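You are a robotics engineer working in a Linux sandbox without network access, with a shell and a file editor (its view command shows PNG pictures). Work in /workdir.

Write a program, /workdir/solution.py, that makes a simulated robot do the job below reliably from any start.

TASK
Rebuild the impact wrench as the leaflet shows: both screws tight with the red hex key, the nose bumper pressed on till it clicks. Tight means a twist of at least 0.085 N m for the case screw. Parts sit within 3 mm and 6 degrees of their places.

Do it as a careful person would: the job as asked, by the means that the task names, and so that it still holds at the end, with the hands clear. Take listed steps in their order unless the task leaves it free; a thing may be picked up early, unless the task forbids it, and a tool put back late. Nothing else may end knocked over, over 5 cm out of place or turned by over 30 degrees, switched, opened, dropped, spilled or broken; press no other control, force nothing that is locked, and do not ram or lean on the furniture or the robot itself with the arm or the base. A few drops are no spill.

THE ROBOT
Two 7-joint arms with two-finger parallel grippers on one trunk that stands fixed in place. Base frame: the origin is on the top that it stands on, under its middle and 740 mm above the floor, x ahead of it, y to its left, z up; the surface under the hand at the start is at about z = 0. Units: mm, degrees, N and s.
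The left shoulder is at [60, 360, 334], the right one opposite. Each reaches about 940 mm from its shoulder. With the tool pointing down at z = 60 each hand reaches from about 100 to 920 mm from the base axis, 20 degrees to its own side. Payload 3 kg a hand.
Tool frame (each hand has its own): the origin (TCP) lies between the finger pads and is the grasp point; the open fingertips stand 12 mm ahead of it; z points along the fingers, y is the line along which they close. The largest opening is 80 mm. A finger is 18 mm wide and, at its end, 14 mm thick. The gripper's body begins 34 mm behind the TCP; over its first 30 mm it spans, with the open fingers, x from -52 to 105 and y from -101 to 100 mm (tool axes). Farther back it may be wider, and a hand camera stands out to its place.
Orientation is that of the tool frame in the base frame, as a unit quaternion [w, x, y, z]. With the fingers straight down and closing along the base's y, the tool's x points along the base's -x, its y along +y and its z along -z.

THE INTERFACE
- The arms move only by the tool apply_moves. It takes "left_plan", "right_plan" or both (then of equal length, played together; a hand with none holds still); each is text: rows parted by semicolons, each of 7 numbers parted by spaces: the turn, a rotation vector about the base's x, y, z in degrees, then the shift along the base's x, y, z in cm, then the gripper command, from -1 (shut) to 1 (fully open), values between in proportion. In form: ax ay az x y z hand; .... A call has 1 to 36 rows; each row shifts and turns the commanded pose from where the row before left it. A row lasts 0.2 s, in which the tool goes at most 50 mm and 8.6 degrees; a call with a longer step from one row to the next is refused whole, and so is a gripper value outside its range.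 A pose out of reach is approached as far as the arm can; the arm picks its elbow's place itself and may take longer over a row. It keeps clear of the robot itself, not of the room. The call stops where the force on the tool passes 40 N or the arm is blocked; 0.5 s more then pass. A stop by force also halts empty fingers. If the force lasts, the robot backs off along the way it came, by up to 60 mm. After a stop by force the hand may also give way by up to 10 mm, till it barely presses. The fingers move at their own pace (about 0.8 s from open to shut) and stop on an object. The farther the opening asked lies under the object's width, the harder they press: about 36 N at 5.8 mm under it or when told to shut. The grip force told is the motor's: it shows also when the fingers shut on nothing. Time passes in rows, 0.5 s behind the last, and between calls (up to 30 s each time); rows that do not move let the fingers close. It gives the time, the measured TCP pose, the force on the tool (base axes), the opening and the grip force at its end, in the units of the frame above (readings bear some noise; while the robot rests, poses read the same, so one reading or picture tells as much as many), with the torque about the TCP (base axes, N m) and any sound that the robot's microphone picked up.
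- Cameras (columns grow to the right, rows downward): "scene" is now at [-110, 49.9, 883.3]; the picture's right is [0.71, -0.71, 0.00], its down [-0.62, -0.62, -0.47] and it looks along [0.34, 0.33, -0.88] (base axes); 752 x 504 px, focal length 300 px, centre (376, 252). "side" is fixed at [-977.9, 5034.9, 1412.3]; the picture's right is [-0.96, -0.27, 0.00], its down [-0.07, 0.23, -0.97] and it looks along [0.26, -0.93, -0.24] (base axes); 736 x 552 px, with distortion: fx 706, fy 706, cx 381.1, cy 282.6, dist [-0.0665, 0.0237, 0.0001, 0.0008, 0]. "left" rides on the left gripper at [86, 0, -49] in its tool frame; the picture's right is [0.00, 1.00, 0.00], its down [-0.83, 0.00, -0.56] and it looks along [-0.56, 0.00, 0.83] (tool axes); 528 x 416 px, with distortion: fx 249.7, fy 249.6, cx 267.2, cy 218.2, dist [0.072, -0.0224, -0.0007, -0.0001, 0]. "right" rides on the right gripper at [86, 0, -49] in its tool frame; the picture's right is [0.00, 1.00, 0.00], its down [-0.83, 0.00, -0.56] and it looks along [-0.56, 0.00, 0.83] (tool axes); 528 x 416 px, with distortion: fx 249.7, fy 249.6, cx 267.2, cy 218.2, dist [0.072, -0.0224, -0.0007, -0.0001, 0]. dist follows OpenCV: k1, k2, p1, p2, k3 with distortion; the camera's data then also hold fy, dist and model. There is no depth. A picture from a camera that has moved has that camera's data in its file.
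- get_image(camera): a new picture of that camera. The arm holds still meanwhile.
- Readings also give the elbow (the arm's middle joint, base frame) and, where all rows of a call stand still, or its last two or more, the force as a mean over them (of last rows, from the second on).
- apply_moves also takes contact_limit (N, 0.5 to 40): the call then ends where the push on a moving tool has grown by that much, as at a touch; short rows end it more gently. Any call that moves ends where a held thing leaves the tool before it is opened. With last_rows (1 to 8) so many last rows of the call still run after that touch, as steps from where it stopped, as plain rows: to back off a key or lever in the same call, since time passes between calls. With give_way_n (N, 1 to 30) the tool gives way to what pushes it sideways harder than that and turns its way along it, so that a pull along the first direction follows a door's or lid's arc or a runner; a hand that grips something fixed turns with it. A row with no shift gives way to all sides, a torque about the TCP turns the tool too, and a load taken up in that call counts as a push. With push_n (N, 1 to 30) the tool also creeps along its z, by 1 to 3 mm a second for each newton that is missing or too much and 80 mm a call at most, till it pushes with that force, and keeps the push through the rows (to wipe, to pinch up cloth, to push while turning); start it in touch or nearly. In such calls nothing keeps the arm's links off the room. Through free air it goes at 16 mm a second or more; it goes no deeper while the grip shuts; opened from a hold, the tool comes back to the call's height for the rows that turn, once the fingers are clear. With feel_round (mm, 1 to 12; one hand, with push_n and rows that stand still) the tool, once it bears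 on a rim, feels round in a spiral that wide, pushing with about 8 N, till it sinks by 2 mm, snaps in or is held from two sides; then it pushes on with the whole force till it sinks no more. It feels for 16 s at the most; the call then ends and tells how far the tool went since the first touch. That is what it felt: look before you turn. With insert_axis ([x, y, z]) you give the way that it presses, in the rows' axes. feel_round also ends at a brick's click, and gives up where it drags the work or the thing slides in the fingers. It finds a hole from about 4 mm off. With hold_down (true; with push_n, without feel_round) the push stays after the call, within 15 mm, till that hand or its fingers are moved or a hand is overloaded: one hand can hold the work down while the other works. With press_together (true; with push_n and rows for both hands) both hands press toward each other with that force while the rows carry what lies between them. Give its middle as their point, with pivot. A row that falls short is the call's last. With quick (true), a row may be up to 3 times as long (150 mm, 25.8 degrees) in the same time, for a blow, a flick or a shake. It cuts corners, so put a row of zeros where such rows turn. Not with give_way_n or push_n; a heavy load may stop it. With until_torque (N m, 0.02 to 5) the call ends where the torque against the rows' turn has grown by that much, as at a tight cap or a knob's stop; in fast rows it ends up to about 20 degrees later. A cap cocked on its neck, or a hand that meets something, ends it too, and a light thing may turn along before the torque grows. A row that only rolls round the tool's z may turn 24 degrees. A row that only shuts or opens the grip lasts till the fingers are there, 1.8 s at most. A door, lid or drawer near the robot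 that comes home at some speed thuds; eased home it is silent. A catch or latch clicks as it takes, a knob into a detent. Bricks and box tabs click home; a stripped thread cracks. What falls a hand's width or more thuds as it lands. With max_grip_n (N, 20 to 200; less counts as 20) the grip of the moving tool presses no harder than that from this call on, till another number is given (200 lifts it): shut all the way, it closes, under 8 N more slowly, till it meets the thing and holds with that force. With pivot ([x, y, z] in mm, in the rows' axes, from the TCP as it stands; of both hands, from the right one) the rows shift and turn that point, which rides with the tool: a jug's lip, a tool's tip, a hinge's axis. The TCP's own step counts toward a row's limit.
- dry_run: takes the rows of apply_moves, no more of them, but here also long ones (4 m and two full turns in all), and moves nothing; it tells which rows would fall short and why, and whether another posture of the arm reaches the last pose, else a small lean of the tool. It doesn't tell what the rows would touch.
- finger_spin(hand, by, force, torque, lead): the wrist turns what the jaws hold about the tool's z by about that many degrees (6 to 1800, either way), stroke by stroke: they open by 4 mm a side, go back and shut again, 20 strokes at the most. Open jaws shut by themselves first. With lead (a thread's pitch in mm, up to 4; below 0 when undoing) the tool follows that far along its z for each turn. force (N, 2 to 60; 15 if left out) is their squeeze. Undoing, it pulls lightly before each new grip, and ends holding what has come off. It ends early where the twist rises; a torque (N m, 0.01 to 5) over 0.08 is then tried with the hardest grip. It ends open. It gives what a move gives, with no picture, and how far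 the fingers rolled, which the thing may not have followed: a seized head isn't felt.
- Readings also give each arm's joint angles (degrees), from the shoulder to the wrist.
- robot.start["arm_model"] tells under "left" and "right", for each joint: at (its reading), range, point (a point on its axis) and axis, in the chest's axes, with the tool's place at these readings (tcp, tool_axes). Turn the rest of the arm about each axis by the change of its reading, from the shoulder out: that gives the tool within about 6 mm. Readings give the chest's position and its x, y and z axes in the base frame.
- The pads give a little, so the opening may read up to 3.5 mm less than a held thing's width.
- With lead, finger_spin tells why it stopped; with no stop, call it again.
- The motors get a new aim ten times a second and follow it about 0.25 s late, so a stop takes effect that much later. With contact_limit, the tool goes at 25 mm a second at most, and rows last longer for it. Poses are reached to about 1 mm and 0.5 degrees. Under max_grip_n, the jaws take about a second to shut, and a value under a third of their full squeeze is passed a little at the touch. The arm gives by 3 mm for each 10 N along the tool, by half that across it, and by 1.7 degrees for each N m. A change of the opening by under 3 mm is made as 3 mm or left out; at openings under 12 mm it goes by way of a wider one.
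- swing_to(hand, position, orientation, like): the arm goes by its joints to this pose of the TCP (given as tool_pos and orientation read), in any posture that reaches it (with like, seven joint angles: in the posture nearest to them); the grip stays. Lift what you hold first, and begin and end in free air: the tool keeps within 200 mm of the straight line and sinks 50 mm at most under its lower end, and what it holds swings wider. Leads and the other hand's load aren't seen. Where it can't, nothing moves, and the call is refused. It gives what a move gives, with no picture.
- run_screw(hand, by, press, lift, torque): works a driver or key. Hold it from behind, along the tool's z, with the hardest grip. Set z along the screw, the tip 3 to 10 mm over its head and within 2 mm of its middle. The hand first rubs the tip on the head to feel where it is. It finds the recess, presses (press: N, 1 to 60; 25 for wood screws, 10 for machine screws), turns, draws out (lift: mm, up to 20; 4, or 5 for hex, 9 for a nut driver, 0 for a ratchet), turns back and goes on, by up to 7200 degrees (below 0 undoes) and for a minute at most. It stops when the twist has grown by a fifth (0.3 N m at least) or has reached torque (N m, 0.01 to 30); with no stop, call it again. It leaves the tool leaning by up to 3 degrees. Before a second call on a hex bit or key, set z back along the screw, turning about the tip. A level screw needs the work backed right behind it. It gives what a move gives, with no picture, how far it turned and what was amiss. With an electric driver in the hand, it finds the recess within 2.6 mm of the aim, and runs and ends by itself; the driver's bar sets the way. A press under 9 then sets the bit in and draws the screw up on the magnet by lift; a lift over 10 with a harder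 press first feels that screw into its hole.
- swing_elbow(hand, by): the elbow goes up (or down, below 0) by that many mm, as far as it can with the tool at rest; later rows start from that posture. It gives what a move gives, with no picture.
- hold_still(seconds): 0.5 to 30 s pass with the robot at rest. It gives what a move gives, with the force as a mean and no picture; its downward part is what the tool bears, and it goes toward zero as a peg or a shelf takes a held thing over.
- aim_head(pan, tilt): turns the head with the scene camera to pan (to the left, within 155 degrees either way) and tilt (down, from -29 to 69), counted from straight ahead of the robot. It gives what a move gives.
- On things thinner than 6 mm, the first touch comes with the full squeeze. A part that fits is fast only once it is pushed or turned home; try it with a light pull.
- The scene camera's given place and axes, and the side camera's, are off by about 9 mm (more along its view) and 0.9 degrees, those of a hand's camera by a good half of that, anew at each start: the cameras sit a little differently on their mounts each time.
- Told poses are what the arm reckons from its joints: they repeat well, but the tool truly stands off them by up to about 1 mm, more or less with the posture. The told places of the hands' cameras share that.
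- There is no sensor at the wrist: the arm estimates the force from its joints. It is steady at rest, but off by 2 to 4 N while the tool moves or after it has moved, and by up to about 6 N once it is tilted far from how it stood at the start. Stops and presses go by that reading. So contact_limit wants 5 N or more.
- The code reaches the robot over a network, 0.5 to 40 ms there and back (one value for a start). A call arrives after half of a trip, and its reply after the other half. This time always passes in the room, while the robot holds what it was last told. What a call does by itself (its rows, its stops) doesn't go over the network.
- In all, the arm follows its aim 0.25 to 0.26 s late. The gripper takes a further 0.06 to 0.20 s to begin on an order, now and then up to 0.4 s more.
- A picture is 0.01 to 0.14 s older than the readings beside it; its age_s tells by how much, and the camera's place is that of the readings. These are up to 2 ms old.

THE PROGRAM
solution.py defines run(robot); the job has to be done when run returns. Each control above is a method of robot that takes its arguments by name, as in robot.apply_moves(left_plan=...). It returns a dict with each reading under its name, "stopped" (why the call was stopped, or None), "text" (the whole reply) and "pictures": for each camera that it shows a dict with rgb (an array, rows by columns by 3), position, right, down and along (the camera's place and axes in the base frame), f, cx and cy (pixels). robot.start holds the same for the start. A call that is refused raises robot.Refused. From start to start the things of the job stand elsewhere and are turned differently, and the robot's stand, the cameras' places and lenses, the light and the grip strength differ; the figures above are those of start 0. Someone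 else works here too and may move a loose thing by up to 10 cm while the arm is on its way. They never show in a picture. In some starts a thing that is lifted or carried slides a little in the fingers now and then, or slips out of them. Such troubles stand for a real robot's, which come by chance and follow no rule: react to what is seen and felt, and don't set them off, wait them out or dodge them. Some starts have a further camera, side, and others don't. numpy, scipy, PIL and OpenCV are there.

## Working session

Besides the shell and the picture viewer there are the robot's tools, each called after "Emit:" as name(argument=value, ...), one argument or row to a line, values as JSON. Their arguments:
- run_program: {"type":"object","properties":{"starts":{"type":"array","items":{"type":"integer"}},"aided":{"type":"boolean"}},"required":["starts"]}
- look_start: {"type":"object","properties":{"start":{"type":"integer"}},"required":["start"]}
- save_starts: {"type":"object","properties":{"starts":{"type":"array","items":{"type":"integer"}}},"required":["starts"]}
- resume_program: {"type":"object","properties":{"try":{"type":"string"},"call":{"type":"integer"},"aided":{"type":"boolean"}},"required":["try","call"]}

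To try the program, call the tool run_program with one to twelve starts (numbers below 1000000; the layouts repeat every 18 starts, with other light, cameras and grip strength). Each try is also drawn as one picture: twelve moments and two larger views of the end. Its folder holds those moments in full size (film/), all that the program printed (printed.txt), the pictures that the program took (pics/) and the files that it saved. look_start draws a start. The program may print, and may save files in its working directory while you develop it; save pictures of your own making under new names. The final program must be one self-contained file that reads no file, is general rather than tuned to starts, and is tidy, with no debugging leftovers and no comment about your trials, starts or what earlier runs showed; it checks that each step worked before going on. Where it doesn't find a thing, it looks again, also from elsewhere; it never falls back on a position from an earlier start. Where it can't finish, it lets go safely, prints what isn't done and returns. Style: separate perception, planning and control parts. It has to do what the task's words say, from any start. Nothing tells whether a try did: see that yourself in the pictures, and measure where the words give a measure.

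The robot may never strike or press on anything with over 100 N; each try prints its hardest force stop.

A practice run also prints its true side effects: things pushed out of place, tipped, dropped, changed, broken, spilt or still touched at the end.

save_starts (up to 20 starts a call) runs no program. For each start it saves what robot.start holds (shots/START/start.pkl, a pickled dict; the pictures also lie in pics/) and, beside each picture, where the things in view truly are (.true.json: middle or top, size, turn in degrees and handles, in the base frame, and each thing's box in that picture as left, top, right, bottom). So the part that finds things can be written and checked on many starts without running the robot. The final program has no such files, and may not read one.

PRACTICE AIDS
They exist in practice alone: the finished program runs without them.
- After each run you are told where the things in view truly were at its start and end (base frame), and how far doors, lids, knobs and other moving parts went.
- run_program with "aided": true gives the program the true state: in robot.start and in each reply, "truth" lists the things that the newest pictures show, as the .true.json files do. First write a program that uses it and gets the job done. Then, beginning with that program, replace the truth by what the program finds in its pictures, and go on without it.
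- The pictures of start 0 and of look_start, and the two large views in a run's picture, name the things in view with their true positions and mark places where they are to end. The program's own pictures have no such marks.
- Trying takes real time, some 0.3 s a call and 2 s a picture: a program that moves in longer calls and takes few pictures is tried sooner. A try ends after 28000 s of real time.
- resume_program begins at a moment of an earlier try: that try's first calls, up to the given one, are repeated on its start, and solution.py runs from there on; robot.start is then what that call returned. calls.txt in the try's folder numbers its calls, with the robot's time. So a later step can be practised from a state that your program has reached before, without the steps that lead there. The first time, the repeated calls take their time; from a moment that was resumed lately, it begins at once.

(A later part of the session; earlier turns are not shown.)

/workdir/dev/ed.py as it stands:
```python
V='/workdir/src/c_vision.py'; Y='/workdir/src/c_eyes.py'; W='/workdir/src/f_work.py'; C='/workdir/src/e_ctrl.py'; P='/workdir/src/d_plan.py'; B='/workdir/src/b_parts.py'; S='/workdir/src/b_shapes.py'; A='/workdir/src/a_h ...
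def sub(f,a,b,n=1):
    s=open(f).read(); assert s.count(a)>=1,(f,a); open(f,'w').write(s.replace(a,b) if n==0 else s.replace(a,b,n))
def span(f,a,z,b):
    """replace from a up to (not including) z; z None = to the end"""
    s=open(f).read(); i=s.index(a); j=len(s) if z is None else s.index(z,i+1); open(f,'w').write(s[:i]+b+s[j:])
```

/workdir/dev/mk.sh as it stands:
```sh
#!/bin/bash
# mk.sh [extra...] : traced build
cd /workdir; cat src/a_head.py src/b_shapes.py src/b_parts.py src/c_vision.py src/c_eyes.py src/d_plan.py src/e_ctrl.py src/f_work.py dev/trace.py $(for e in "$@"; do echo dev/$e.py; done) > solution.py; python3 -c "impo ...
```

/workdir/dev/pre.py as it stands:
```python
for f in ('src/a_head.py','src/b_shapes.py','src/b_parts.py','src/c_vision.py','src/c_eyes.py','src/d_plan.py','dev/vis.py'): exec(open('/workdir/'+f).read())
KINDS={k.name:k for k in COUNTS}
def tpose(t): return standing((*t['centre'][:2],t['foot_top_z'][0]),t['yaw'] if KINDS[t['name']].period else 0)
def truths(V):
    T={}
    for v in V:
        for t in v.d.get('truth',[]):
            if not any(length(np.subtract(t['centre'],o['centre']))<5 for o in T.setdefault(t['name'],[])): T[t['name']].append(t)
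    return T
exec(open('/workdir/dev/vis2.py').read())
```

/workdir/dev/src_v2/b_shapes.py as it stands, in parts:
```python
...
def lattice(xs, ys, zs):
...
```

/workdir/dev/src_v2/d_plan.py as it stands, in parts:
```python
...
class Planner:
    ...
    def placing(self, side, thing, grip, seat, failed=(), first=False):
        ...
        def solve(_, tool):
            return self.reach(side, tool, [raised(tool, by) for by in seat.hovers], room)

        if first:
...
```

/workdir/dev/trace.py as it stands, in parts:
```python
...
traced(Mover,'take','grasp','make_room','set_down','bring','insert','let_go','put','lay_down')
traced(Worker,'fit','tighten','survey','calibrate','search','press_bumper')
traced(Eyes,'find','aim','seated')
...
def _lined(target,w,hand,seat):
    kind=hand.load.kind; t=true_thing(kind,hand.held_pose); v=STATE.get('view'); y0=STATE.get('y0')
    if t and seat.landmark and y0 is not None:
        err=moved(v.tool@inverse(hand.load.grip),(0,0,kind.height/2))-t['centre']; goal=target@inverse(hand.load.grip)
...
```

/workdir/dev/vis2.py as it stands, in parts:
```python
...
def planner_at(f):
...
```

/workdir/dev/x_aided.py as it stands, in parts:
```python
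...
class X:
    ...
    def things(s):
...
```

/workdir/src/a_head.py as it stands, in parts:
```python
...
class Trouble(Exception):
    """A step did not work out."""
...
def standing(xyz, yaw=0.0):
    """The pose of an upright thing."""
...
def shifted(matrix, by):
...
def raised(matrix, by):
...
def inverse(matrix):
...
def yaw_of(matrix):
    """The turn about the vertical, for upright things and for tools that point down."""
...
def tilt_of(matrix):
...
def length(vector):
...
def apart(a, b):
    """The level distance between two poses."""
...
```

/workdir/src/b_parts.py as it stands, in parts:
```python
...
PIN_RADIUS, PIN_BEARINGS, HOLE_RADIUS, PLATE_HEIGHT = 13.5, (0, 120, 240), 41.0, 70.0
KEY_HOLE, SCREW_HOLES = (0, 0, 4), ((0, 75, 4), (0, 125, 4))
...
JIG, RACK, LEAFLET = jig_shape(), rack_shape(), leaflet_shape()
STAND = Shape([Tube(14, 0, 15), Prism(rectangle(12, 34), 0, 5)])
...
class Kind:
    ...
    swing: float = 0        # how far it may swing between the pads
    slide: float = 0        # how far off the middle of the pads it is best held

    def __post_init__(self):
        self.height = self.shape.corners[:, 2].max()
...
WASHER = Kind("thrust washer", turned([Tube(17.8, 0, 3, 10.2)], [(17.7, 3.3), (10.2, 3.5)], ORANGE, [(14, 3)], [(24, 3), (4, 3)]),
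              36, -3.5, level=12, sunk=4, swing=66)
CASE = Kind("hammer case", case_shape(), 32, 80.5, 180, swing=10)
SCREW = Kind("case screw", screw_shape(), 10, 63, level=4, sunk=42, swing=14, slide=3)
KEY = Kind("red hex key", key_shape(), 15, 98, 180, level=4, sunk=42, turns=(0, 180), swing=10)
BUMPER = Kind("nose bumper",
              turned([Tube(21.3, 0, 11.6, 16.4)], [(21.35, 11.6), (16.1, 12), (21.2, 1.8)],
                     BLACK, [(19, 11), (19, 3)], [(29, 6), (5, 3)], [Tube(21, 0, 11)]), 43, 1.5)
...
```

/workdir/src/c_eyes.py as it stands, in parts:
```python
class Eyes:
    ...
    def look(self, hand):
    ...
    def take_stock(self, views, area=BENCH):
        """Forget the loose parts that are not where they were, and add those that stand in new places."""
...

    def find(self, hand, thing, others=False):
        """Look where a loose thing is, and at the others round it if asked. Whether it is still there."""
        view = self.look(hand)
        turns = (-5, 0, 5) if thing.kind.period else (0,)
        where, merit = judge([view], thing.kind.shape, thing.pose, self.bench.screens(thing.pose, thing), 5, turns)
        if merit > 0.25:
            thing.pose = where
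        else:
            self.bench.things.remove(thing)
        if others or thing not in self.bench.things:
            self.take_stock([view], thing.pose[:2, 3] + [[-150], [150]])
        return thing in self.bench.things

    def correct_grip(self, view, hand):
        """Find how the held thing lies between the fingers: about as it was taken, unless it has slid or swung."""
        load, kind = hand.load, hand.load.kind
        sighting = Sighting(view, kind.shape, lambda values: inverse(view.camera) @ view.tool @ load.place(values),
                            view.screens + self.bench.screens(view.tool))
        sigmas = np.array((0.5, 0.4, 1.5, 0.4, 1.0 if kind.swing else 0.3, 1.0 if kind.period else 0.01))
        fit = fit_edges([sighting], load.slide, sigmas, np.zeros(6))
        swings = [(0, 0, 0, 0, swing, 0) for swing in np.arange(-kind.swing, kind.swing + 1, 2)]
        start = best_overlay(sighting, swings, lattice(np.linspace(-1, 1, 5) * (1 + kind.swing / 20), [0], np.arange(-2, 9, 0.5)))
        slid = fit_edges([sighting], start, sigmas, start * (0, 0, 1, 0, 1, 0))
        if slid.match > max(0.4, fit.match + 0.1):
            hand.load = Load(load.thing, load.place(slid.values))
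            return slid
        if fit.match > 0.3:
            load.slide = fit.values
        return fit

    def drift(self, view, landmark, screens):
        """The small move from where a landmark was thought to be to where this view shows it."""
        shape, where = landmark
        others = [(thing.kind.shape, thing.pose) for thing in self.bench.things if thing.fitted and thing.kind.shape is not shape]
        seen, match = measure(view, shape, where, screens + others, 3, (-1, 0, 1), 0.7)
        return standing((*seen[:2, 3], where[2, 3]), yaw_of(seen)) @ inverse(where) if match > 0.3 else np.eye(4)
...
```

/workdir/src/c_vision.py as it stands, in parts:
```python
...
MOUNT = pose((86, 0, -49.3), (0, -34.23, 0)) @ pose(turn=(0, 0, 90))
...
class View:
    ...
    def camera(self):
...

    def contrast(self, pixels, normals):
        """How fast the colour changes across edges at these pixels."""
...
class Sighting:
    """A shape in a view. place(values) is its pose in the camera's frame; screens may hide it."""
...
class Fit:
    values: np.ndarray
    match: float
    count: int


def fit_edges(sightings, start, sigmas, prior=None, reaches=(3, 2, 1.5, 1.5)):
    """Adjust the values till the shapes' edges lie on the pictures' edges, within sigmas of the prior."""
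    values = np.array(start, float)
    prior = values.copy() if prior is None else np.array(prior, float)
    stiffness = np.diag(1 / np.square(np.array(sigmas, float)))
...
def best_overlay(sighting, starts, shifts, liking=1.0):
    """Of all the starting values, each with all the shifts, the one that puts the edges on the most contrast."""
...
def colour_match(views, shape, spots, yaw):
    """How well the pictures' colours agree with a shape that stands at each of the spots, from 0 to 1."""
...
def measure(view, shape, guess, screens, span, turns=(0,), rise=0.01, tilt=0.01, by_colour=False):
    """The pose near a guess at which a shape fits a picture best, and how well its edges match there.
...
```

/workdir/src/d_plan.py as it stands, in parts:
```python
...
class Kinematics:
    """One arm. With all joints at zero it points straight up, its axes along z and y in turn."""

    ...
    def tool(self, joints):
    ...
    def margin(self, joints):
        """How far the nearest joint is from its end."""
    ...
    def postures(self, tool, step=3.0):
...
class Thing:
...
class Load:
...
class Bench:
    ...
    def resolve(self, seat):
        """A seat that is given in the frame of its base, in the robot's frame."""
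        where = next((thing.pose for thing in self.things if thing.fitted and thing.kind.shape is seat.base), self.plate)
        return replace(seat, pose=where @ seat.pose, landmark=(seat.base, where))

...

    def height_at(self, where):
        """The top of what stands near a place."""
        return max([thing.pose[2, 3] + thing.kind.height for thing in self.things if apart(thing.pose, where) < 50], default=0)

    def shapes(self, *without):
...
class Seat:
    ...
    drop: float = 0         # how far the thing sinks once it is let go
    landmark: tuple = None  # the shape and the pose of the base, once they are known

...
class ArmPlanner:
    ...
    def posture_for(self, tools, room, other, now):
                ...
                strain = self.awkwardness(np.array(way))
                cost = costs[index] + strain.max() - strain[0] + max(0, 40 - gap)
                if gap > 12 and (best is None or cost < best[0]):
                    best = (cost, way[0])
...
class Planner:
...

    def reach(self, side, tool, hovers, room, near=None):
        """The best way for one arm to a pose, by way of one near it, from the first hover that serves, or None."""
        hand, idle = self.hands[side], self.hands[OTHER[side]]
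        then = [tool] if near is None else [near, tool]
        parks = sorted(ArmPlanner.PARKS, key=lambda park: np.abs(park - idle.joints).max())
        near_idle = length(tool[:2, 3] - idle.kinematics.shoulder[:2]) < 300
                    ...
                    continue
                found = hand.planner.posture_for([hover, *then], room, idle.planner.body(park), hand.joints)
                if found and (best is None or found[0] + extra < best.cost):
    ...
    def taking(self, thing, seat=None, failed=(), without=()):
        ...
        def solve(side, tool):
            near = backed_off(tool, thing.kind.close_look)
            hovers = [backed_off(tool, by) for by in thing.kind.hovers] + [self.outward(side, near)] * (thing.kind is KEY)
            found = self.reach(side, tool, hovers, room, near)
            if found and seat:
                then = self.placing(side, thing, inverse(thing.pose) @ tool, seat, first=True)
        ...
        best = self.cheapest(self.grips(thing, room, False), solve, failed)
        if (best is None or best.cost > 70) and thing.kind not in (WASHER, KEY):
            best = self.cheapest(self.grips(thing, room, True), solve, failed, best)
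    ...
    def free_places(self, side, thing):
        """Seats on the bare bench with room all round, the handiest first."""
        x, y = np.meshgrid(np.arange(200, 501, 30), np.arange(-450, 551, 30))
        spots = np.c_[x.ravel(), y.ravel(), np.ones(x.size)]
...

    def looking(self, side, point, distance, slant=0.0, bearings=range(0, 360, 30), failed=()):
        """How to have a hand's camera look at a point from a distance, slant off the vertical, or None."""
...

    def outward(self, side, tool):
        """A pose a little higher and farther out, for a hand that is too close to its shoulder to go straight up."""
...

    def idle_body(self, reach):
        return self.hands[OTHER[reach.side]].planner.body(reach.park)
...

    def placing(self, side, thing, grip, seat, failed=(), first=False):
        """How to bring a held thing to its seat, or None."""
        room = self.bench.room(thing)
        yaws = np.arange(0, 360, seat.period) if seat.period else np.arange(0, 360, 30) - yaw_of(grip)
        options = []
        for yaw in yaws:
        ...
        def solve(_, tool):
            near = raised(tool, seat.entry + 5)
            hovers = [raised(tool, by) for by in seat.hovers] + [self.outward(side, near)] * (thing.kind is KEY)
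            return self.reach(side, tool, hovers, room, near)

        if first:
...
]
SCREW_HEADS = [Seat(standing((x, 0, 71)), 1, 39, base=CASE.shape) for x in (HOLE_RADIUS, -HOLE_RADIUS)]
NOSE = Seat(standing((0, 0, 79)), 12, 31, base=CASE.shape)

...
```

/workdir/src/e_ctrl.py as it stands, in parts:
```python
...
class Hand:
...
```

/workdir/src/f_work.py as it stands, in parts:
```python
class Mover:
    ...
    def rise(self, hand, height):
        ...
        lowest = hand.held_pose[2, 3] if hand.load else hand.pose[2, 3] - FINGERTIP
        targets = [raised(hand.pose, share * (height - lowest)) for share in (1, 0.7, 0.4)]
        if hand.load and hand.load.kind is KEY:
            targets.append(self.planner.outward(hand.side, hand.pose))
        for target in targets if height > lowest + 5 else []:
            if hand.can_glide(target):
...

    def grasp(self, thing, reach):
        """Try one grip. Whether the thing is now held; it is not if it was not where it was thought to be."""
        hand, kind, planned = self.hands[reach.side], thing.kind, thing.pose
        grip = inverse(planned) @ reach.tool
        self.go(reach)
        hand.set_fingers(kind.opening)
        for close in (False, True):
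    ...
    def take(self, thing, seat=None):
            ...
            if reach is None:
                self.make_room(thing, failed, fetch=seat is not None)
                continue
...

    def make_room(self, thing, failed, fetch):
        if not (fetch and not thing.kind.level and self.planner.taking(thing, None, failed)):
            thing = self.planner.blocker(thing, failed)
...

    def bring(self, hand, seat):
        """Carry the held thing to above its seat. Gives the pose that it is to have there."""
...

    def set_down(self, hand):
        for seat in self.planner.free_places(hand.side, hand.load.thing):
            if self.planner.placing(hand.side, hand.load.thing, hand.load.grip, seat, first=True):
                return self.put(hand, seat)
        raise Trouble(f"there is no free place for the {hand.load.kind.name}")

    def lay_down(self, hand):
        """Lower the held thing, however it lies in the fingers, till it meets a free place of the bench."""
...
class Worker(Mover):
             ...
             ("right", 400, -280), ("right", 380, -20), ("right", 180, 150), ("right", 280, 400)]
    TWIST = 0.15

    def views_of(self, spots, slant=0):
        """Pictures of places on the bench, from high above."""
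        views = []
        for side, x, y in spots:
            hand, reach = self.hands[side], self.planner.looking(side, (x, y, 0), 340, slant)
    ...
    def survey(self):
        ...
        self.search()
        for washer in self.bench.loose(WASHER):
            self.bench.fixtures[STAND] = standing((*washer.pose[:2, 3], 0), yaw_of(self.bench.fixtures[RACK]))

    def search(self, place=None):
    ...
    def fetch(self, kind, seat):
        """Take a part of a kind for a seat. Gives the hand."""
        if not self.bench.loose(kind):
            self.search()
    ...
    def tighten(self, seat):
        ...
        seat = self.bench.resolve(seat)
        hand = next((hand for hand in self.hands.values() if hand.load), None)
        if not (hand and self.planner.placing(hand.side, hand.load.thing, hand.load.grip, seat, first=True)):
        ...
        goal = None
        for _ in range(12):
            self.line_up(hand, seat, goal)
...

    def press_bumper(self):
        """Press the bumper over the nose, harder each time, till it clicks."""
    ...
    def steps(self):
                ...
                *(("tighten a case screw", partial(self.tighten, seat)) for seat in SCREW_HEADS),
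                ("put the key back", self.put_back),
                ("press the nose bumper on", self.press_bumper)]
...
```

```bash
cd /workdir; cat > /tmp/e.py <<'E'
exec(open('/workdir/dev/ed.py').read())
sub(V,'''    match: float
    count: int
''','''    match: float
    count: int

    @property
    def support(self):
        """How many more of the edge points lie on edges than would by chance."""
        return (self.match - 0.2) * self.count
''')
span(Y,'''    def find(self, hand''','''    def drift(''','''    def find(self, hand, thing, others=False):
        """Look where a loose thing is, and at the others round it if asked. Whether it is still there."""
        view, shape = self.look(hand), thing.kind.shape
        turns = (-5, 0, 5) if thing.kind.period else (0,)
        where, match = measure(view, shape, thing.pose, self.bench.screens(thing.pose, thing), 5, turns, by_colour=True)
        colour = colour_match([view], shape, where[None, :3, 3], yaw_of(where))[0]
        if match * colour > 0.25 or (match > 0.5 and colour > 0.1):
            thing.pose = view.trusted(thing.pose, where)
        else:
            self.bench.things.remove(thing)
        if others or thing not in self.bench.things:
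            self.take_stock([view], thing.pose[:2, 3] + [[-150], [150]])
        return thing in self.bench.things

    def correct_grip(self, view, hand):
        """Find how the held thing lies between the fingers: about as it was taken, unless it has slid or swung."""
        load, kind = hand.load, hand.load.kind
        sighting = Sighting(view, kind.shape, lambda values: inverse(view.camera) @ view.tool @ load.place(values),
                            view.screens + self.bench.screens(view.tool))
        sigmas = np.array((0.5 * kind.creep, 0.4, 1.5, 0.4, kind.creep if kind.swing else 0.3, 1.0 if kind.period else 0.01))
        fit = fit_edges([sighting], load.slide, sigmas, np.zeros(6))
        swings = [(0, 0, 0, 0, swing, 0) for swing in np.arange(-kind.swing, kind.swing + 1, 2)]
        aside = np.arange(-4, 4.1) if kind.swing else (-1, -0.5, 0, 0.5, 1)
        start = best_overlay(sighting, swings, lattice(aside, [0], np.arange(-4 if kind.swing else -1, 9, 0.5)))
        slid = fit_edges([sighting], start, sigmas, start * (bool(kind.swing), 0, 1, 0, 1, 0))
        if slid.match > max(0.4, fit.match + 0.08) and slid.support > 1.25 * fit.support:
            hand.load = Load(load.thing, load.place(slid.values))
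            return slid
        if fit.match > 0.3:
            load.slide = fit.values
        return fit

''')
sub(V,'''    def contrast(self''','''    def trusted(self, old, new):
        """A pose as this view has measured it, but at its old distance if the view is too flat to tell that."""
        ray = new[:3, 3] - self.camera[:3, 3]
        level = ray * (1, 1, 0) / length(ray[:2])
        doubt = np.clip((np.degrees(np.arctan2(length(ray[:2]), -ray[2])) - 52) / 12, 0, 1)
        return shifted(new, doubt * ((old - new)[:3, 3] @ level) * level)

    def contrast(self''')
sub(B,'''    slide: float = 0        # how far off the middle of the pads it is best held
''','''    slide: float = 0        # how far off the middle of the pads it is best held
    creep: float = 1        # how readily it shifts between the pads in use
''')
sub(B,'turns=(0, 180), swing=10)','turns=(0, 180), swing=10, creep=3)')
E
python3 /tmp/e.py; python3 dev/t32.py 026 027 028 2>&1 | tail -70
```

```text
36 0283  anvil  [ 0.6 -0.  -0.4 -0.  -1.2  0. ] m0.45 err [2.4 0.2 1. ] dt-1
38 0418 washer NEW [ -0.9  -0.2  -0.1  -0.  -47.9  -0. ] m0.46 err [ 1.6  0.4 -1.1] dt6
45 0209 hammer NEW [ 0.1  0.3 -1.2  0.1  0.  -0.4] m0.56 err [1.9 0.2 0.9] dt0
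45 0293  anvil NEW [ 3.4 -0.  -1.9  0.2 -0.7 -0. ] m0.57 err [1.5 0.2 1.4] dt1
46 0218 hammer NEW [-0.9 -0.1  3.1  0.1  0.1 -0.3] m0.52 err [-0.9 -0.2 -0.9] dt2
51 0211 hammer NEW [ 0.2 -0.   0.9 -0.  -0.3 -0.4] m0.58 err [-0.3  0.2 -0.4] dt0
net gear 61 mean [-0.   0.   0.   0.2  0.   0.2  0.   0.5] sd [0.  0.5 0.  0.5 0.5 0.5 0.4 0.1]
 spindle 16 mean [ 0.1  0.3  0.2  0.1 -0.1  0.2  0.2  0.7] sd [0.3 0.3 0.4 0.4 0.7 0.5 0.3 0. ]
ing seat 16 mean [-0.1  0.2  0.   0.1 -0.  -0.1  0.   0.7] sd [0.2 0.5 0.1 0.5 0.5 0.5 0.3 0.1]
r spring 16 mean [ 0.2 -0.1 -0.1 -0.2 -0.1 -0.9  0.1  0.4] sd [0.2 0.3 0.1 0.5 0.4 0.5 0.3 0. ]
g hammer 30 mean [-0.1  0.5 -0.1 -0.2 -0.   0.   0.8  0.5] sd [0.3 0.7 0.1 0.9 0.4 0.7 1.1 0.1]
ve anvil 14 mean [ 0.1 -0.5 -0.7  0.3  0.2  0.6  0.2  0.5] sd [1.  0.5 0.2 0.9 0.4 0.5 0.6 0. ]
mer case 16 mean [-0.   0.1 -0.1  0.1  0.1  0.1  0.2  0.7] sd [0.3 0.3 0.2 0.5 0.3 0.4 0.1 0. ]
t washer 20 mean [-0.4  0.1 -2.2  0.7  0.  -0.2  1.9  0.6] sd [ 0.3  0.5 10.5  0.8  0.3  0.5  2.8  0.1]
se screw 20 mean [-0.1  0.3 -0.4  0.3 -0.1  0.3 -0.1  0.7] sd [0.1 0.3 0.2 0.7 0.6 0.3 0.6 0.1]
 hex key 22 mean [ 1.  -1.4  1.5  0.   0.2 -0.8 -0.5  0.6] sd [0.3 0.9 1.3 0.5 0.3 0.4 0.7 0. ]
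e bumper 2 mean [ 0.2  0.1 -0.1  0.3  0.4 -0.5  0.2  0.5] sd [0.  0.  0.  0.3 0.1 0.3 0.  0. ]
```

```bash
cd /workdir; cat > /tmp/e.py <<'E'
exec(open('/workdir/dev/ed.py').read())
sub(W,'''    def grasp(self, thing, reach):
        """Try one grip. Whether the thing is now held; it is not if it was not where it was thought to be."""
        hand, kind, planned = self.hands[reach.side], thing.kind, thing.pose
        grip = inverse(planned) @ reach.tool
        self.go(reach)
''','''    def inspect(self, hand, thing):
        """Look at a loose thing from above, if the arm can. Whether it is still there."""
        for distance, slant in ((200, 10), (200, 30), (280, 20)):
            reach = self.planner.looking(hand.side, thing.pose[:3, 3], distance + thing.kind.height, slant)
            if reach:
                self.go(reach)
                return self.eyes.find(hand, thing, others=True)
        return True

    def grasp(self, thing, reach):
        """Try one grip. Whether the thing is now held; it is not if it was not where it was thought to be."""
        hand, kind = self.hands[reach.side], thing.kind
        grip = inverse(thing.pose) @ reach.tool
        camera_looks_flat = (reach.tool @ MOUNT)[2, 2] > -0.7
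        if camera_looks_flat and not self.inspect(hand, thing):
            return False
        self.go(reach)
''')
E
python3 /tmp/e.py
cat > dev/t34.py <<'E'
exec(open('/workdir/dev/pre.py').read())
for run in ('45','41','49','51'):
    P,B,v,H=planner_at(sorted(glob.glob('/workdir/runs/028_start%s/0*pkl'%run))[-1]); 
    if not B.loose(KEY): print(run,'no key'); continue
    key=B.loose(KEY)[0]; t=time.time()
    if not any(t.kind is CASE and t.fitted for t in B.things): B.things=[t for t in B.things if t.kind is not CASE]+[Thing(CASE,B.plate@standing((0,0,0),90),True)]
    r=P.taking(key,B.resolve(SCREW_HEADS[0])); print(run,key.pose[:3,3],yaw_of(key.pose),r and (r.side,r.cost,r.joints.round(),r.hover[:3,3]-r.tool[:3,3]),time.time()-t)
    if r:
        B.things.remove(key); q=P.placing(r.side,key,inverse(key.pose)@r.tool,home_of(key)); print('  back',q and (q.cost,q.joints.round(),q.hover[:3,3]-q.tool[:3,3]))
        h=P.hands[r.side]; body=P.idle_body(r); L=load_of(KEY,inverse(key.pose)@r.tool)
        for s in SCREW_HEADS:
            g=P.placing(r.side,key,inverse(key.pose)@r.tool,B.resolve(s)); w=h.planner.way(r.joints,g.joints,[Bench.COVER,B.room()],body,L,120) or h.planner.way(r.joints,g.joints,[B.room()],body,L); print('  screw',g.cost,w and len(w))
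E
python3 dev/t34.py
```

```text
45 [ 225.13 -407.97    4.  ] -0.48861785991259715 None 0.24491405487060547
41 [ 228.32 -407.66    4.  ] -0.2670048441016682 ('left', np.float64(101.11300747368497), array([ 50.,  75.,  70.,  49., -65.,  85., -85.]), array([-0.,  0., 72.])) 0.19812846183776855
  back (np.float64(64.3775773525913), array([ 50.,  76.,  77.,  47., -71.,  90., -85.]), array([ 0.,  0., 97.]))
  screw 1.585273162557614 3
  screw 7.0161104540510335 2
49 [ 226.32 -409.61    4.  ] -0.3808342925985304 None 0.2247910499572754
51 [ 226.77 -408.45    4.  ] -0.251597592892915 None 0.2330930233001709
```

```bash
cd /workdir; python3 dev/t30.py; cat > dev/t35.py <<'E'
exec(open('/workdir/dev/pre.py').read())
P,B,v,H=planner_at(sorted(glob.glob('/workdir/runs/028_start45/0*pkl'))[-1]); key=B.loose(KEY)[0]; room=B.room(key)
h=P.hands['right']; K=h.kinematics; body=P.hands['left'].planner.body(ArmPlanner.PARKS[0]); print(K.shoulder,KEY.close_look,KEY.hovers)
for turn in (0,180):
    tool=grip_pose(key,turn,0,0); near=backed_off(tool,KEY.close_look); out=P.outward('right',near)
    for n,t in (('tool',tool),('near',near),('out',out)):
        Q=K.postures(t); g=h.planner.clearance(Q,room,body,with_hand=False) if len(Q) else []
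        print(turn,n,t[:3,3],len(Q),np.sort(g)[-3:], Q[np.argmax(g)].round() if len(Q) else '')
    print(h.planner.posture_for([out,near,tool],room,body,h.joints))
E
python3 dev/t35.py
```

```text
[ 225.13 -407.97    4.  ]
[[-164.  -99. -164.    6. -164.  -33. -209.]
 [ 164.   99.  164.  174.  164.  179.  119.]]
turn 0 handcost None
left 0 72 gap [ 10.  10. -19.] margin 38 [-131.  -82. -108.   51.  -73.   82.   97.] -19
left 45 72 gap [ 14.  14. -14.] margin 42 [-131.  -96.  -72.   51. -106.   99.   97.] -14
left 62 73 gap [16. 16. -6.] margin 43 [-131.  -94.  -74.   50. -103.  100.   97.] -6
right 0 140 gap [15. 15. 15.] margin 7 [-130.   12.  125.  168.  153.  -21. -158.] 15
right 45 22 gap [16. 16. 16.] margin 2 [-157.   18.  149.  166.  162.  -31. -170.] 16
right 62 none
turn 180 handcost 0.0
left 0 72 gap [ 10.  10. -19.] margin 38 [-131.  -82. -108.   51.  -73.   82.  -83.] -19
left 45 72 gap [ 14.  14. -14.] margin 42 [ 49.  80.  77.  51. -74.  86. -83.] -14
left 62 73 gap [20. 20. -6.] margin 43 [  49.   94.  106.   50. -103.  100.  -83.] -6
right 0 186 gap [27. 27. 27.] margin 7 [ 103.   10. -128.  167. -158.  -20.  -47.] 20
right 45 44 gap [44. 44. 44.] margin 2 [-157.   18.  149.  166.  162.  -31.   10.] 42
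right 62 none
turn 90 handcost None
left 0 58 gap [ 10.  10. -19.] margin 30 [-131.  -82. -108.   51.  -73.   82. -173.] -19
left 45 60 gap [  2.  14. -14.] margin 31 [  49.   96.  108.   51. -106.   99. -173.] -14
left 62 61 gap [ -9.  18. -20.] margin 31 [-121.  -62. -143.   53.  -34.   74. -181.] -20
right 0 132 gap [18. 18. 18.] margin 7 [ -78.  -10.   52.  167. -157.  -21.   42.] 18
right 45 44 gap [18. 18. 18.] margin 2 [-157.   18.  149.  166.  162.  -31.  100.] 17
right 62 none
turn 270 handcost None
left 0 72 gap [ 10.  10. -19.] margin 38 [ 49.  82.  72.  51. -73.  82.   7.] -19
left 45 72 gap [  2.  14. -14.] margin 42 [-131.  -96.  -72.   51. -106.   99.    7.] -14
left 62 73 gap [ -9.  18. -20.] margin 43 [-122.  -63. -139.   52.  -37.   75.    0.] -20
right 0 186 gap [18. 18. 18.] margin 7 [ -77.  -10.   52.  167. -158.  -20. -137.] 18
right 45 44 gap [18. 18. 18.] margin 2 [-157.   18.  149.  166.  162.  -31.  -80.] 17
right 62 none
[  60. -360.  334.] 47 (72, 72, 62)
0 tool [ 225.13 -407.98  114.  ] 46 [15.44 15.44 15.44] [  40.   -9.  -48.  167.  161.  -20. -169.]
0 near [ 225.13 -407.98  161.  ] 4 [15.61 15.61 15.61] [-152.   20.  146.  167.  159.  -32. -166.]
0 out [ 258.74 -417.74  176.  ] 0 [] 
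None
180 tool [ 225.13 -407.98  114.  ] 62 [23.91 26.7  26.7 ] [ 110.    8. -134.  167. -163.  -20.  -40.]
180 near [ 225.13 -407.98  161.  ] 10 [41.   44.54 44.54] [ 126.   18. -151.  166. -163.  -31.  -40.]
180 out [ 258.74 -417.74  176.  ] 0 [] 
None
```

```bash
cd /workdir; cat > dev/t35.py <<'E'
exec(open('/workdir/dev/pre.py').read())
P,B,v,H=planner_at(sorted(glob.glob('/workdir/runs/028_start45/0*pkl'))[-1]); key=B.loose(KEY)[0]; room=B.room(key); key.pose[:2,3]=(225,-410)
h=P.hands['right']; K=h.kinematics; body=P.hands['left'].planner.body(ArmPlanner.PARKS[0])
tool=grip_pose(key,180,0,0); away=(tool[:3,3]-K.shoulder)*(1,1,0); away/=length(away); ax=np.cross((0,0,1),away)
for up in (0,20,35,44,47,55,70,90):
    row=[]
    for lean in (-20,-10,-5,-2,0,2,5,10,20):
        tip=key.pose[:3,3]+(0,0,up); t=pose(tip,ax*lean)@pose(-tip)@raised(tool,up); Q=K.postures(t,1); row.append(K.margin(Q).max() if len(Q) else 0)
    print(up,np.round(row,1))
h=P.hands['left']; K=h.kinematics; o=P.hands['right'].planner
for up in (0,47):
  Q=K.postures(raised(tool,up),1.5)
  for park in [np.array([t,a,-80-t,105,0,80,-60.]) for t in (-20,0,10,40) for a in (-20,-45)]+[np.array([-100,30,0,100,0,50,0.]),np.array([-16,-60,0,100,0,50,0.])]:
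    body=o.body(park); g=h.planner.clearance(Q,room,body,with_hand=False); i=g.argmax(); c,r,own=h.planner.spheres(Q[i]); _,_,oo=o.spheres(park)
    D=length(c[0][:,None]-body[:,:3])-r[:,None]-body[:,3]; a,b=np.unravel_index(D.argmin(),D.shape); print(up,park[:3],'gap %.0f'%g[i],Q[i].round(),'arm-arm %.0f links'%D.min(),own[a],oo[b],'mast %.0f'%(length(c[0][:,None]-ArmPlanner.MAST[:,:3])-r[:,None]-ArmPlanner.MAST[:,3]).min())
E
python3 dev/t35.py; grep -n "REFUSED" runs/028_start41/log.txt | tail -4 | cut -c1-330; grep -n "> grasp key" runs/028_start41/log.txt | head -3
```

```text
0 [0.  0.  2.4 5.1 6.9 8.7 7.6 3.4 5.2]
20 [0.  0.  2.5 5.1 6.8 6.  3.9 0.  5.2]
35 [0.  0.  2.6 5.3 4.4 3.1 1.  0.  5.4]
44 [0.  0.  2.8 3.7 2.5 1.3 0.  0.  5.7]
47 [0.  0.  2.9 3.1 1.9 0.  0.  0.  5.8]
55 [0.  0.  2.9 1.4 0.  0.  0.  0.  6. ]
70 [0.  0.  0.  0.  0.  0.  0.  0.  6.6]
90 [0.  0.  0.  0.  0.  0.  0.  0.  7.5]
0 [-20. -20. -60.] gap -24 [-130.  -82. -108.   50.  -72.   82.  -84.] arm-arm -36 links 4 0 mast 161
0 [-20. -45. -60.] gap -24 [-130.  -82. -108.   50.  -72.   82.  -84.] arm-arm -36 links 4 0 mast 161
0 [  0. -20. -80.] gap -0 [-130.  -82. -108.   50.  -72.   82.  -84.] arm-arm -12 links 4 0 mast 161
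0 [  0. -45. -80.] gap -0 [-130.  -82. -108.   50.  -72.   82.  -84.] arm-arm -12 links 4 0 mast 161
0 [ 10. -20. -90.] gap 8 [-130.  -82. -108.   50.  -72.   82.  -84.] arm-arm -4 links 4 0 mast 161
0 [ 10. -45. -90.] gap 8 [-130.  -82. -108.   50.  -72.   82.  -84.] arm-arm -4 links 4 0 mast 161
0 [  40.  -20. -120.] gap 8 [-130.  -82. -108.   50.  -72.   82.  -84.] arm-arm -4 links 4 0 mast 161
0 [  40.  -45. -120.] gap 8 [-130.  -82. -108.   50.  -72.   82.  -84.] arm-arm -4 links 4 0 mast 161
0 [-100.   30.    0.] gap -33 [-130.  -82. -108.   50.  -72.   82.  -84.] arm-arm -45 links 4 0 mast 161
0 [-16. -60.   0.] gap -19 [-130.  -82. -108.   50.  -72.   82.  -84.] arm-arm -31 links 4 0 mast 161
47 [-20. -20. -60.] gap -18 [  50.   96.  108.   49. -106.   99.  -84.] arm-arm -30 links 4 0 mast 138
47 [-20. -45. -60.] gap -18 [  50.   96.  108.   49. -106.   99.  -84.] arm-arm -30 links 4 0 mast 138
47 [  0. -20. -80.] gap 5 [  50.   96.  108.   49. -106.   99.  -84.] arm-arm -7 links 4 0 mast 138
47 [  0. -45. -80.] gap 5 [  50.   96.  108.   49. -106.   99.  -84.] arm-arm -7 links 4 0 mast 138
47 [ 10. -20. -90.] gap 12 [  50.   96.  108.   49. -106.   99.  -84.] arm-arm 0 links 4 0 mast 138
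47 [ 10. -45. -90.] gap 12 [  50.   96.  108.   49. -106.   99.  -84.] arm-arm 0 links 4 0 mast 138
47 [  40.  -20. -120.] gap 12 [  50.   96.  108.   49. -106.   99.  -84.] arm-arm 0 links 4 0 mast 138
47 [  40.  -45. -120.] gap 12 [  50.   96.  108.   49. -106.   99.  -84.] arm-arm 0 links 4 0 mast 138
47 [-100.   30.    0.] gap -26 [  50.   96.  108.   49. -106.   99.  -84.] arm-arm -38 links 4 0 mast 138
47 [-16. -60.   0.] gap -13 [  50.   96.  108.   49. -106.   99.  -84.] arm-arm -25 links 4 0 mast 138
736: 527.6        #412 swing_to REFUSED it found no way there; nothing moved
745: 527.6        #413 swing_to REFUSED it found no way there; nothing moved
754: 527.6        #414 swing_to REFUSED it found no way there; nothing moved
763: 527.6        #415 swing_to REFUSED it found no way there; nothing moved
712: 522.8      > grasp key<228.3 -407.7 4.0 y-0.3 t0.0> Reach(left <232.3 -407.7 114.0 y179.7 t0.0> hover65 c101 q[ 50.  74.  68.  50. -64.  84. -85.])
726: 527.6      > grasp key<228.3 -407.7 4.0 y-0.3 t0.0> Reach(left <232.3 -407.7 114.0 y179.7 t0.0> hover65 c97 q[ 50.  74.  68.  50. -64.  84. -85.])
735: 527.6      > grasp key<228.3 -407.7 4.0 y-0.3 t0.0> Reach(left <232.3 -407.7 114.0 y179.7 t0.0> hover65 c97 q[ 50.  74.  68.  50. -64.  84. -85.])
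```

```bash
cd /workdir; cat > /tmp/e.py <<'E'
exec(open('/workdir/dev/ed.py').read())
sub(P,'''        where = next((thing.pose for thing in self.things if thing.fitted and thing.kind.shape is seat.base), self.plate)
''','''        where = next((where for shape, where in self.shapes(*self.loose()) if shape is seat.base), self.plate)
''')
sub(P,'''    landmark: tuple = None ''','''    straight: bool = False  # whether the fingers have to point along the thing
    landmark: tuple = None ''')
sub(P,'''    def reach(self, side, tool, hovers, room, near=None):
        """The best way for one arm to a pose, by way of one near it, from the first hover that serves, or None."""
        hand, idle = self.hands[side], self.hands[OTHER[side]]
        then = [tool] if near is None else [near, tool]
''','''    def reach(self, side, tool, hovers, room, before=(), after=()):
        """The best way for one arm to a pose and those before and after it, from the first hover that serves, or None."""
        hand, idle = self.hands[side], self.hands[OTHER[side]]
''')
sub(P,'[hover, *then], room','[hover, *before, tool, *after], room')
sub(P,'''            near = backed_off(tool, thing.kind.close_look)
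            hovers = [backed_off(tool, by) for by in thing.kind.hovers] + [self.outward(side, near)] * (thing.kind is KEY)
            found = self.reach(side, tool, hovers, room, near)
''','''            hovers = [backed_off(tool, by) for by in thing.kind.hovers]
            found = self.reach(side, tool, hovers, room, after=[raised(tool, thing.kind.sunk + 20)])
''')
sub(P,'''thing.kind not in (WASHER, KEY):''','''thing.kind is not WASHER and not (seat and seat.straight):''')
span(P,'    def outward(','    def idle_body','')
sub(P,'''            near = raised(tool, seat.entry + 5)
            hovers = [raised(tool, by) for by in seat.hovers] + [self.outward(side, near)] * (thing.kind is KEY)
            return self.reach(side, tool, hovers, room, near)
''','''            return self.reach(side, tool, [raised(tool, by) for by in seat.hovers], room)
''')
sub(P,'room, before=(), after=()):','room, after=()):')
sub(P,'to a pose and those before and after it, from','to a pose, and on to those after it, from')
sub(P,'[hover, *before, tool, *after]','[hover, tool, *after]')
sub(P,'''        """Seats on the bare bench with room all round, the handiest first."""
''','''        """Seats on the bare bench with room all round, the handiest first; for the key, the rack's empty holes."""
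        if thing.kind is KEY:
            return [seat for seat in map(self.bench.resolve, SPARE_HOLES) if not self.bench.height_at(seat.pose, 10)]
''')
sub(P,'''    def height_at(self, where):
        """The top of what stands near a place."""
        return max([thing.pose[2, 3] + thing.kind.height for thing in self.things if apart(thing.pose, where) < 50], default=0)
''','''    def height_at(self, where, within=50):
        """The top of the parts that stand near a place."""
        return max([thing.pose[2, 3] + thing.kind.height for thing in self.things if apart(thing.pose, where) < within], default=0)
''')
sub(P,'''1, 39, base=CASE.shape) for x in (HOLE_RADIUS, -HOLE_RADIUS)]
''','''1, 39, base=CASE.shape, straight=True) for x in (HOLE_RADIUS, -HOLE_RADIUS)]
SPARE_HOLES = [Seat(standing(hole), KEY.sunk, 75, base=RACK) for hole in SCREW_HOLES[::-1]]
''')
sub(P,'''        """How to bring a held thing to its seat, or None."""
''','''        """How to bring a held thing to its seat, or None."""
        if seat.straight and tilt_of(grip) < 172:
            return None
''')
sub(Y,'screens + others, 3, (-1, 0, 1), 0.7)','screens + others, 4, (-1, 0, 1), 0.7)')
sub(W,'''        targets = [raised(hand.pose, share * (height - lowest)) for share in (1, 0.7, 0.4)]
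        if hand.load and hand.load.kind is KEY:
            targets.append(self.planner.outward(hand.side, hand.pose))
''','''        targets = [raised(hand.pose, share * (height - lowest)) for share in (1, 0.7, 0.4, 0.2)]
''')
sub(W,'''        if not (fetch and not thing.kind.level and self.planner.taking(thing, None, failed)):''','''        if not (fetch and thing.kind not in (WASHER, SCREW) and self.planner.taking(thing, None, failed)):''')
sub(W,'''        """Take a part of a kind for a seat. Gives the hand."""
''','''        """Have a part of a kind in a grip that suits a seat. Gives the hand."""
        for hand in self.hands.values():
            if hand.load and hand.load.kind is kind and self.planner.can_place(hand, seat):
                return hand
        self.put_back()
''')
sub(W,'''            if self.planner.placing(hand.side, hand.load.thing, hand.load.grip, seat, first=True):
                return self.put''','''            if self.planner.can_place(hand, seat):
                return self.put''')
sub(P,'''    def placing(self''','''    def can_place(self, hand, seat):
        return self.placing(hand.side, hand.load.thing, hand.load.grip, seat, first=True) is not None

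    def placing(self''')
span(W,'''        hand = next((hand for hand in self.hands.values() if hand.load), None)''','''        for _ in range(12)''','''        hand, goal = self.fetch(KEY, seat), None
''')
sub(W,'''    def press_bumper(self):''','''    def return_key(self):
        seat = self.bench.resolve(self.key_home)
        if not any(apart(key.pose, seat.pose) < 10 for key in self.bench.loose(KEY)):
            self.put(self.fetch(KEY, seat), seat)

    def press_bumper(self):''')
sub(W,'("put the key back", self.put_back)','("put the key back", self.return_key)')
sub(W,'''        for washer in self.bench.loose(WASHER):
            self.bench.fixtures[STAND] = standing((*washer.pose[:2, 3], 0), yaw_of(self.bench.fixtures[RACK]))
''','''        rack_yaw = yaw_of(self.bench.fixtures[RACK])
        for washer in self.bench.loose(WASHER):
            self.bench.fixtures[STAND] = standing((*washer.pose[:2, 3], 0), rack_yaw)
        for key in self.bench.loose(KEY):
            self.key_home = replace(KEY_HOME, pose=standing(KEY_HOLE, yaw_of(key.pose) - rack_yaw))
''')
sub(W,'''    TWIST = 0.15
''','''    TWIST = 0.15

    def __init__(self, robot):
        super().__init__(robot)
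        self.key_home = KEY_HOME
''')
sub(P,'SPARE_HOLES = [','KEY_HOME = Seat(standing(KEY_HOLE), KEY.sunk, 75, 360, base=RACK)\nSPARE_HOLES = [')
sub(T,"'fit','tighten',","'fit','tighten','return_key',")
sub(T,"if t and seat.landmark and y0 is not None:","if t and seat.landmark and seat.base is not RACK and y0 is not None:")
E
python3 /tmp/e.py
cat > dev/t34.py <<'E'
exec(open('/workdir/dev/pre.py').read())
def br(r): return r and (r.side,round(r.cost),r.joints.round(),'lean %.0f yaw %.0f'%(180-tilt_of(r.tool),yaw_of(r.tool)),'hov %.0f'%length(r.hover[:3,3]-r.tool[:3,3]))
for run in ('45','41','49'):
    P,B,v,H=planner_at(sorted(glob.glob('/workdir/runs/028_start%s/0*pkl'%run))[-1]); 
    key=B.loose(KEY)[0]; t=time.time(); home=B.resolve(replace(KEY_HOME,pose=standing(KEY_HOLE,yaw_of(key.pose)-yaw_of(B.fixtures[RACK]))))
    B.things=[t for t in B.things if t.kind in (KEY,BUMPER)]+[Thing(CASE,B.plate@standing((0,0,0),90),True)]
    print(run,'straight',br(P.taking(key,B.resolve(SCREW_HEADS[0])))); r=P.taking(key); print(' any',br(r))
    g=inverse(key.pose)@r.tool; B.things.remove(key)
    for s in P.free_places(r.side,key):
        q=P.placing(r.side,key,g,s); print(' spare',s.pose[:3,3],br(q))
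        if q:
            k=Thing(KEY,q.tool@inverse(g)); B.things.append(k); print('   use',br(P.taking(k,B.resolve(SCREW_HEADS[0])))); print('   home',br(P.taking(k,home))); B.things.remove(k)
    print(time.time()-t)
E
python3 dev/t34.py
```

```text
45 straight None
 any ('left', 93, array([  68.,   69.,   16.,   31.,   -1.,   85., -106.]), 'lean 14 yaw 180', 'hov 72')
 spare [ 226.86 -284.24    4.  ] ('left', 4, array([  73.,   34.,   -1.,   86.,   10.,   71., -142.]), 'lean 14 yaw 150', 'hov 97')
   use None
   home ('left', 60, array([  71.,   34.,    3.,   90.,    4.,   62., -139.]), 'lean 8 yaw 150', 'hov 72')
 spare [ 226.52 -334.24    4.  ] ('left', 8, array([ 71.,  34.,   3.,  88.,  14.,  55., -85.]), 'lean 14 yaw -150', 'hov 97')
   use ('left', 30, array([ 52.,  42.,  32.,  84., -24.,  60., -61.]), 'lean 0 yaw -150', 'hov 72')
   home ('left', 70, array([ 71.,  36.,   2.,  90.,  16.,  52., -88.]), 'lean 14 yaw -150', 'hov 72')
2.6303138732910156
41 straight ('left', 101, array([ 50.,  75.,  70.,  49., -65.,  85., -85.]), 'lean 0 yaw 180', 'hov 72')
 any ('left', 91, array([ 52.,  76.,  68.,  41., -57.,  87., -91.]), 'lean 8 yaw 180', 'hov 72')
 spare [ 224.6  -283.64    4.  ] ('left', 7, array([  74.,   31.,   -0.,   92.,    6.,   63., -139.]), 'lean 8 yaw 150', 'hov 97')
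   use None
   home ('left', 60, array([  71.,   38.,    1.,   83.,    9.,   69., -142.]), 'lean 14 yaw 150', 'hov 72')
 spare [ 224.65 -333.64    4.  ] ('left', 9, array([ 66.,  35.,  11.,  88.,   2.,  56., -76.]), 'lean 8 yaw -150', 'hov 97')
   use ('left', 30, array([ 59.,  40.,  23.,  85., -17.,  58., -64.]), 'lean 0 yaw -150', 'hov 72')
   home ('left', 70, array([ 72.,  35.,   0.,  91.,  17.,  52., -88.]), 'lean 14 yaw -150', 'hov 72')
2.6598308086395264
49 straight None
 any ('left', 95, array([ 53.,  78.,  72.,  39., -61.,  88., -91.]), 'lean 8 yaw 180', 'hov 72')
 spare [ 223.58 -285.5     4.  ] ('left', 6, array([  75.,   29.,   -1.,   96.,   10.,   58., -112.]), 'lean 8 yaw 180', 'hov 97')
   use ('left', 16, array([  72.,   29.,    4.,   99.,   -2.,   51., -103.]), 'lean 0 yaw 180', 'hov 72')
   home ('left', 66, array([  72.,   33.,   -1.,   93.,   16.,   60., -118.]), 'lean 14 yaw 180', 'hov 72')
 spare [ 223.32 -335.5     4.  ] ('left', 10, array([ 69.,  33.,   8.,  92.,   2.,  50., -46.]), 'lean 8 yaw -120', 'hov 97')
   use None
   home ('left', 74, array([ 70.,  31.,   5., 100.,  12.,  40., -55.]), 'lean 14 yaw -120', 'hov 72')
2.8535852432250977
```

```bash
cd /workdir; cat > /tmp/e.py <<'E'
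exec(open('/workdir/dev/ed.py').read())
sub(P,"+ max(0, 40 - gap)\n                if gap > 12","+ max(0, 40 - gap) + 3 * max(0, 22 - gap)\n                if gap > 12")
sub(P,"SPARE_HOLES = [Seat(standing(hole), KEY.sunk, 75, base=RACK) for hole in SCREW_HOLES[::-1]]",
 "SPARE_HOLES = [replace(KEY_HOME, pose=standing(hole, yaw)) for hole in SCREW_HOLES for yaw in range(0, 360, 30)]")
sub(P,'''    def looking(self''','''    def spare_seat(self, hand, then):
        """The best free place for a hand's load from which it can be taken again for another seat, or None."""
        thing, costs = hand.load.thing, []
        for seat in self.free_places(hand.side, thing):
            down = self.placing(hand.side, thing, hand.load.grip, seat, first=True)
            up = down and self.taking(Thing(thing.kind, seat.pose), then)
            if up:
                costs.append((down.cost + up.cost, seat))
                if down.cost + up.cost < 35:
                    break
        return min(costs, key=lambda entry: entry[0], default=(0, None))[1]

    def looking(self''')
span(W,'    def set_down(','    def lay_down','''    def set_down(self, hand, then=None):
        seat = self.planner.spare_seat(hand, then)
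        if seat is None:
            raise Trouble(f"there is no free place for the {hand.load.kind.name}")
        self.put(hand, seat)

''')
span(W,'    def make_room(','    def bring','''    def make_room(self, thing, seat, failed):
        """Move a thing that cannot be taken for its seat, or else what is in the way of that, to a free place."""
        if seat and thing.kind not in (WASHER, SCREW) and self.planner.taking(thing, None, failed):
            return self.set_down(self.take(thing), seat)
        blocker = self.planner.blocker(thing, failed)
        if blocker is None:
            raise Trouble(f"there is no room for the hand round the {thing.kind.name}")
        self.set_down(self.take(blocker))

''')
sub(W,"self.make_room(thing, failed, fetch=seat is not None)","self.make_room(thing, seat, failed)")
E
python3 /tmp/e.py; bash dev/mk.sh; grep -n "def take" -A18 src/f_work.py | head -30
```

```text
85:    def take(self, thing, seat=None):
86-        """Take a thing, if need be after getting it, or what is in the way, to a free place. Gives the hand."""
87-        failed = []
88-        for _ in range(10):
89-            if thing not in self.bench.things:
90-                raise Gone(thing.kind, thing.pose)
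91-            reach = self.planner.taking(thing, seat, failed)
92-            if reach is None:
93-                self.make_room(thing, seat, failed)
94-                continue
95-            try:
96-                if self.grasp(thing, reach):
97-                    return self.hands[reach.side]
98-            except Trouble:
99-                failed.append(reach)
100-        raise Trouble(f"could not take the {thing.kind.name}")
101-
102-    def make_room(self, thing, seat, failed):
103-        """Move a thing that cannot be taken for its seat, or else what is in the way of that, to a free place."""
```

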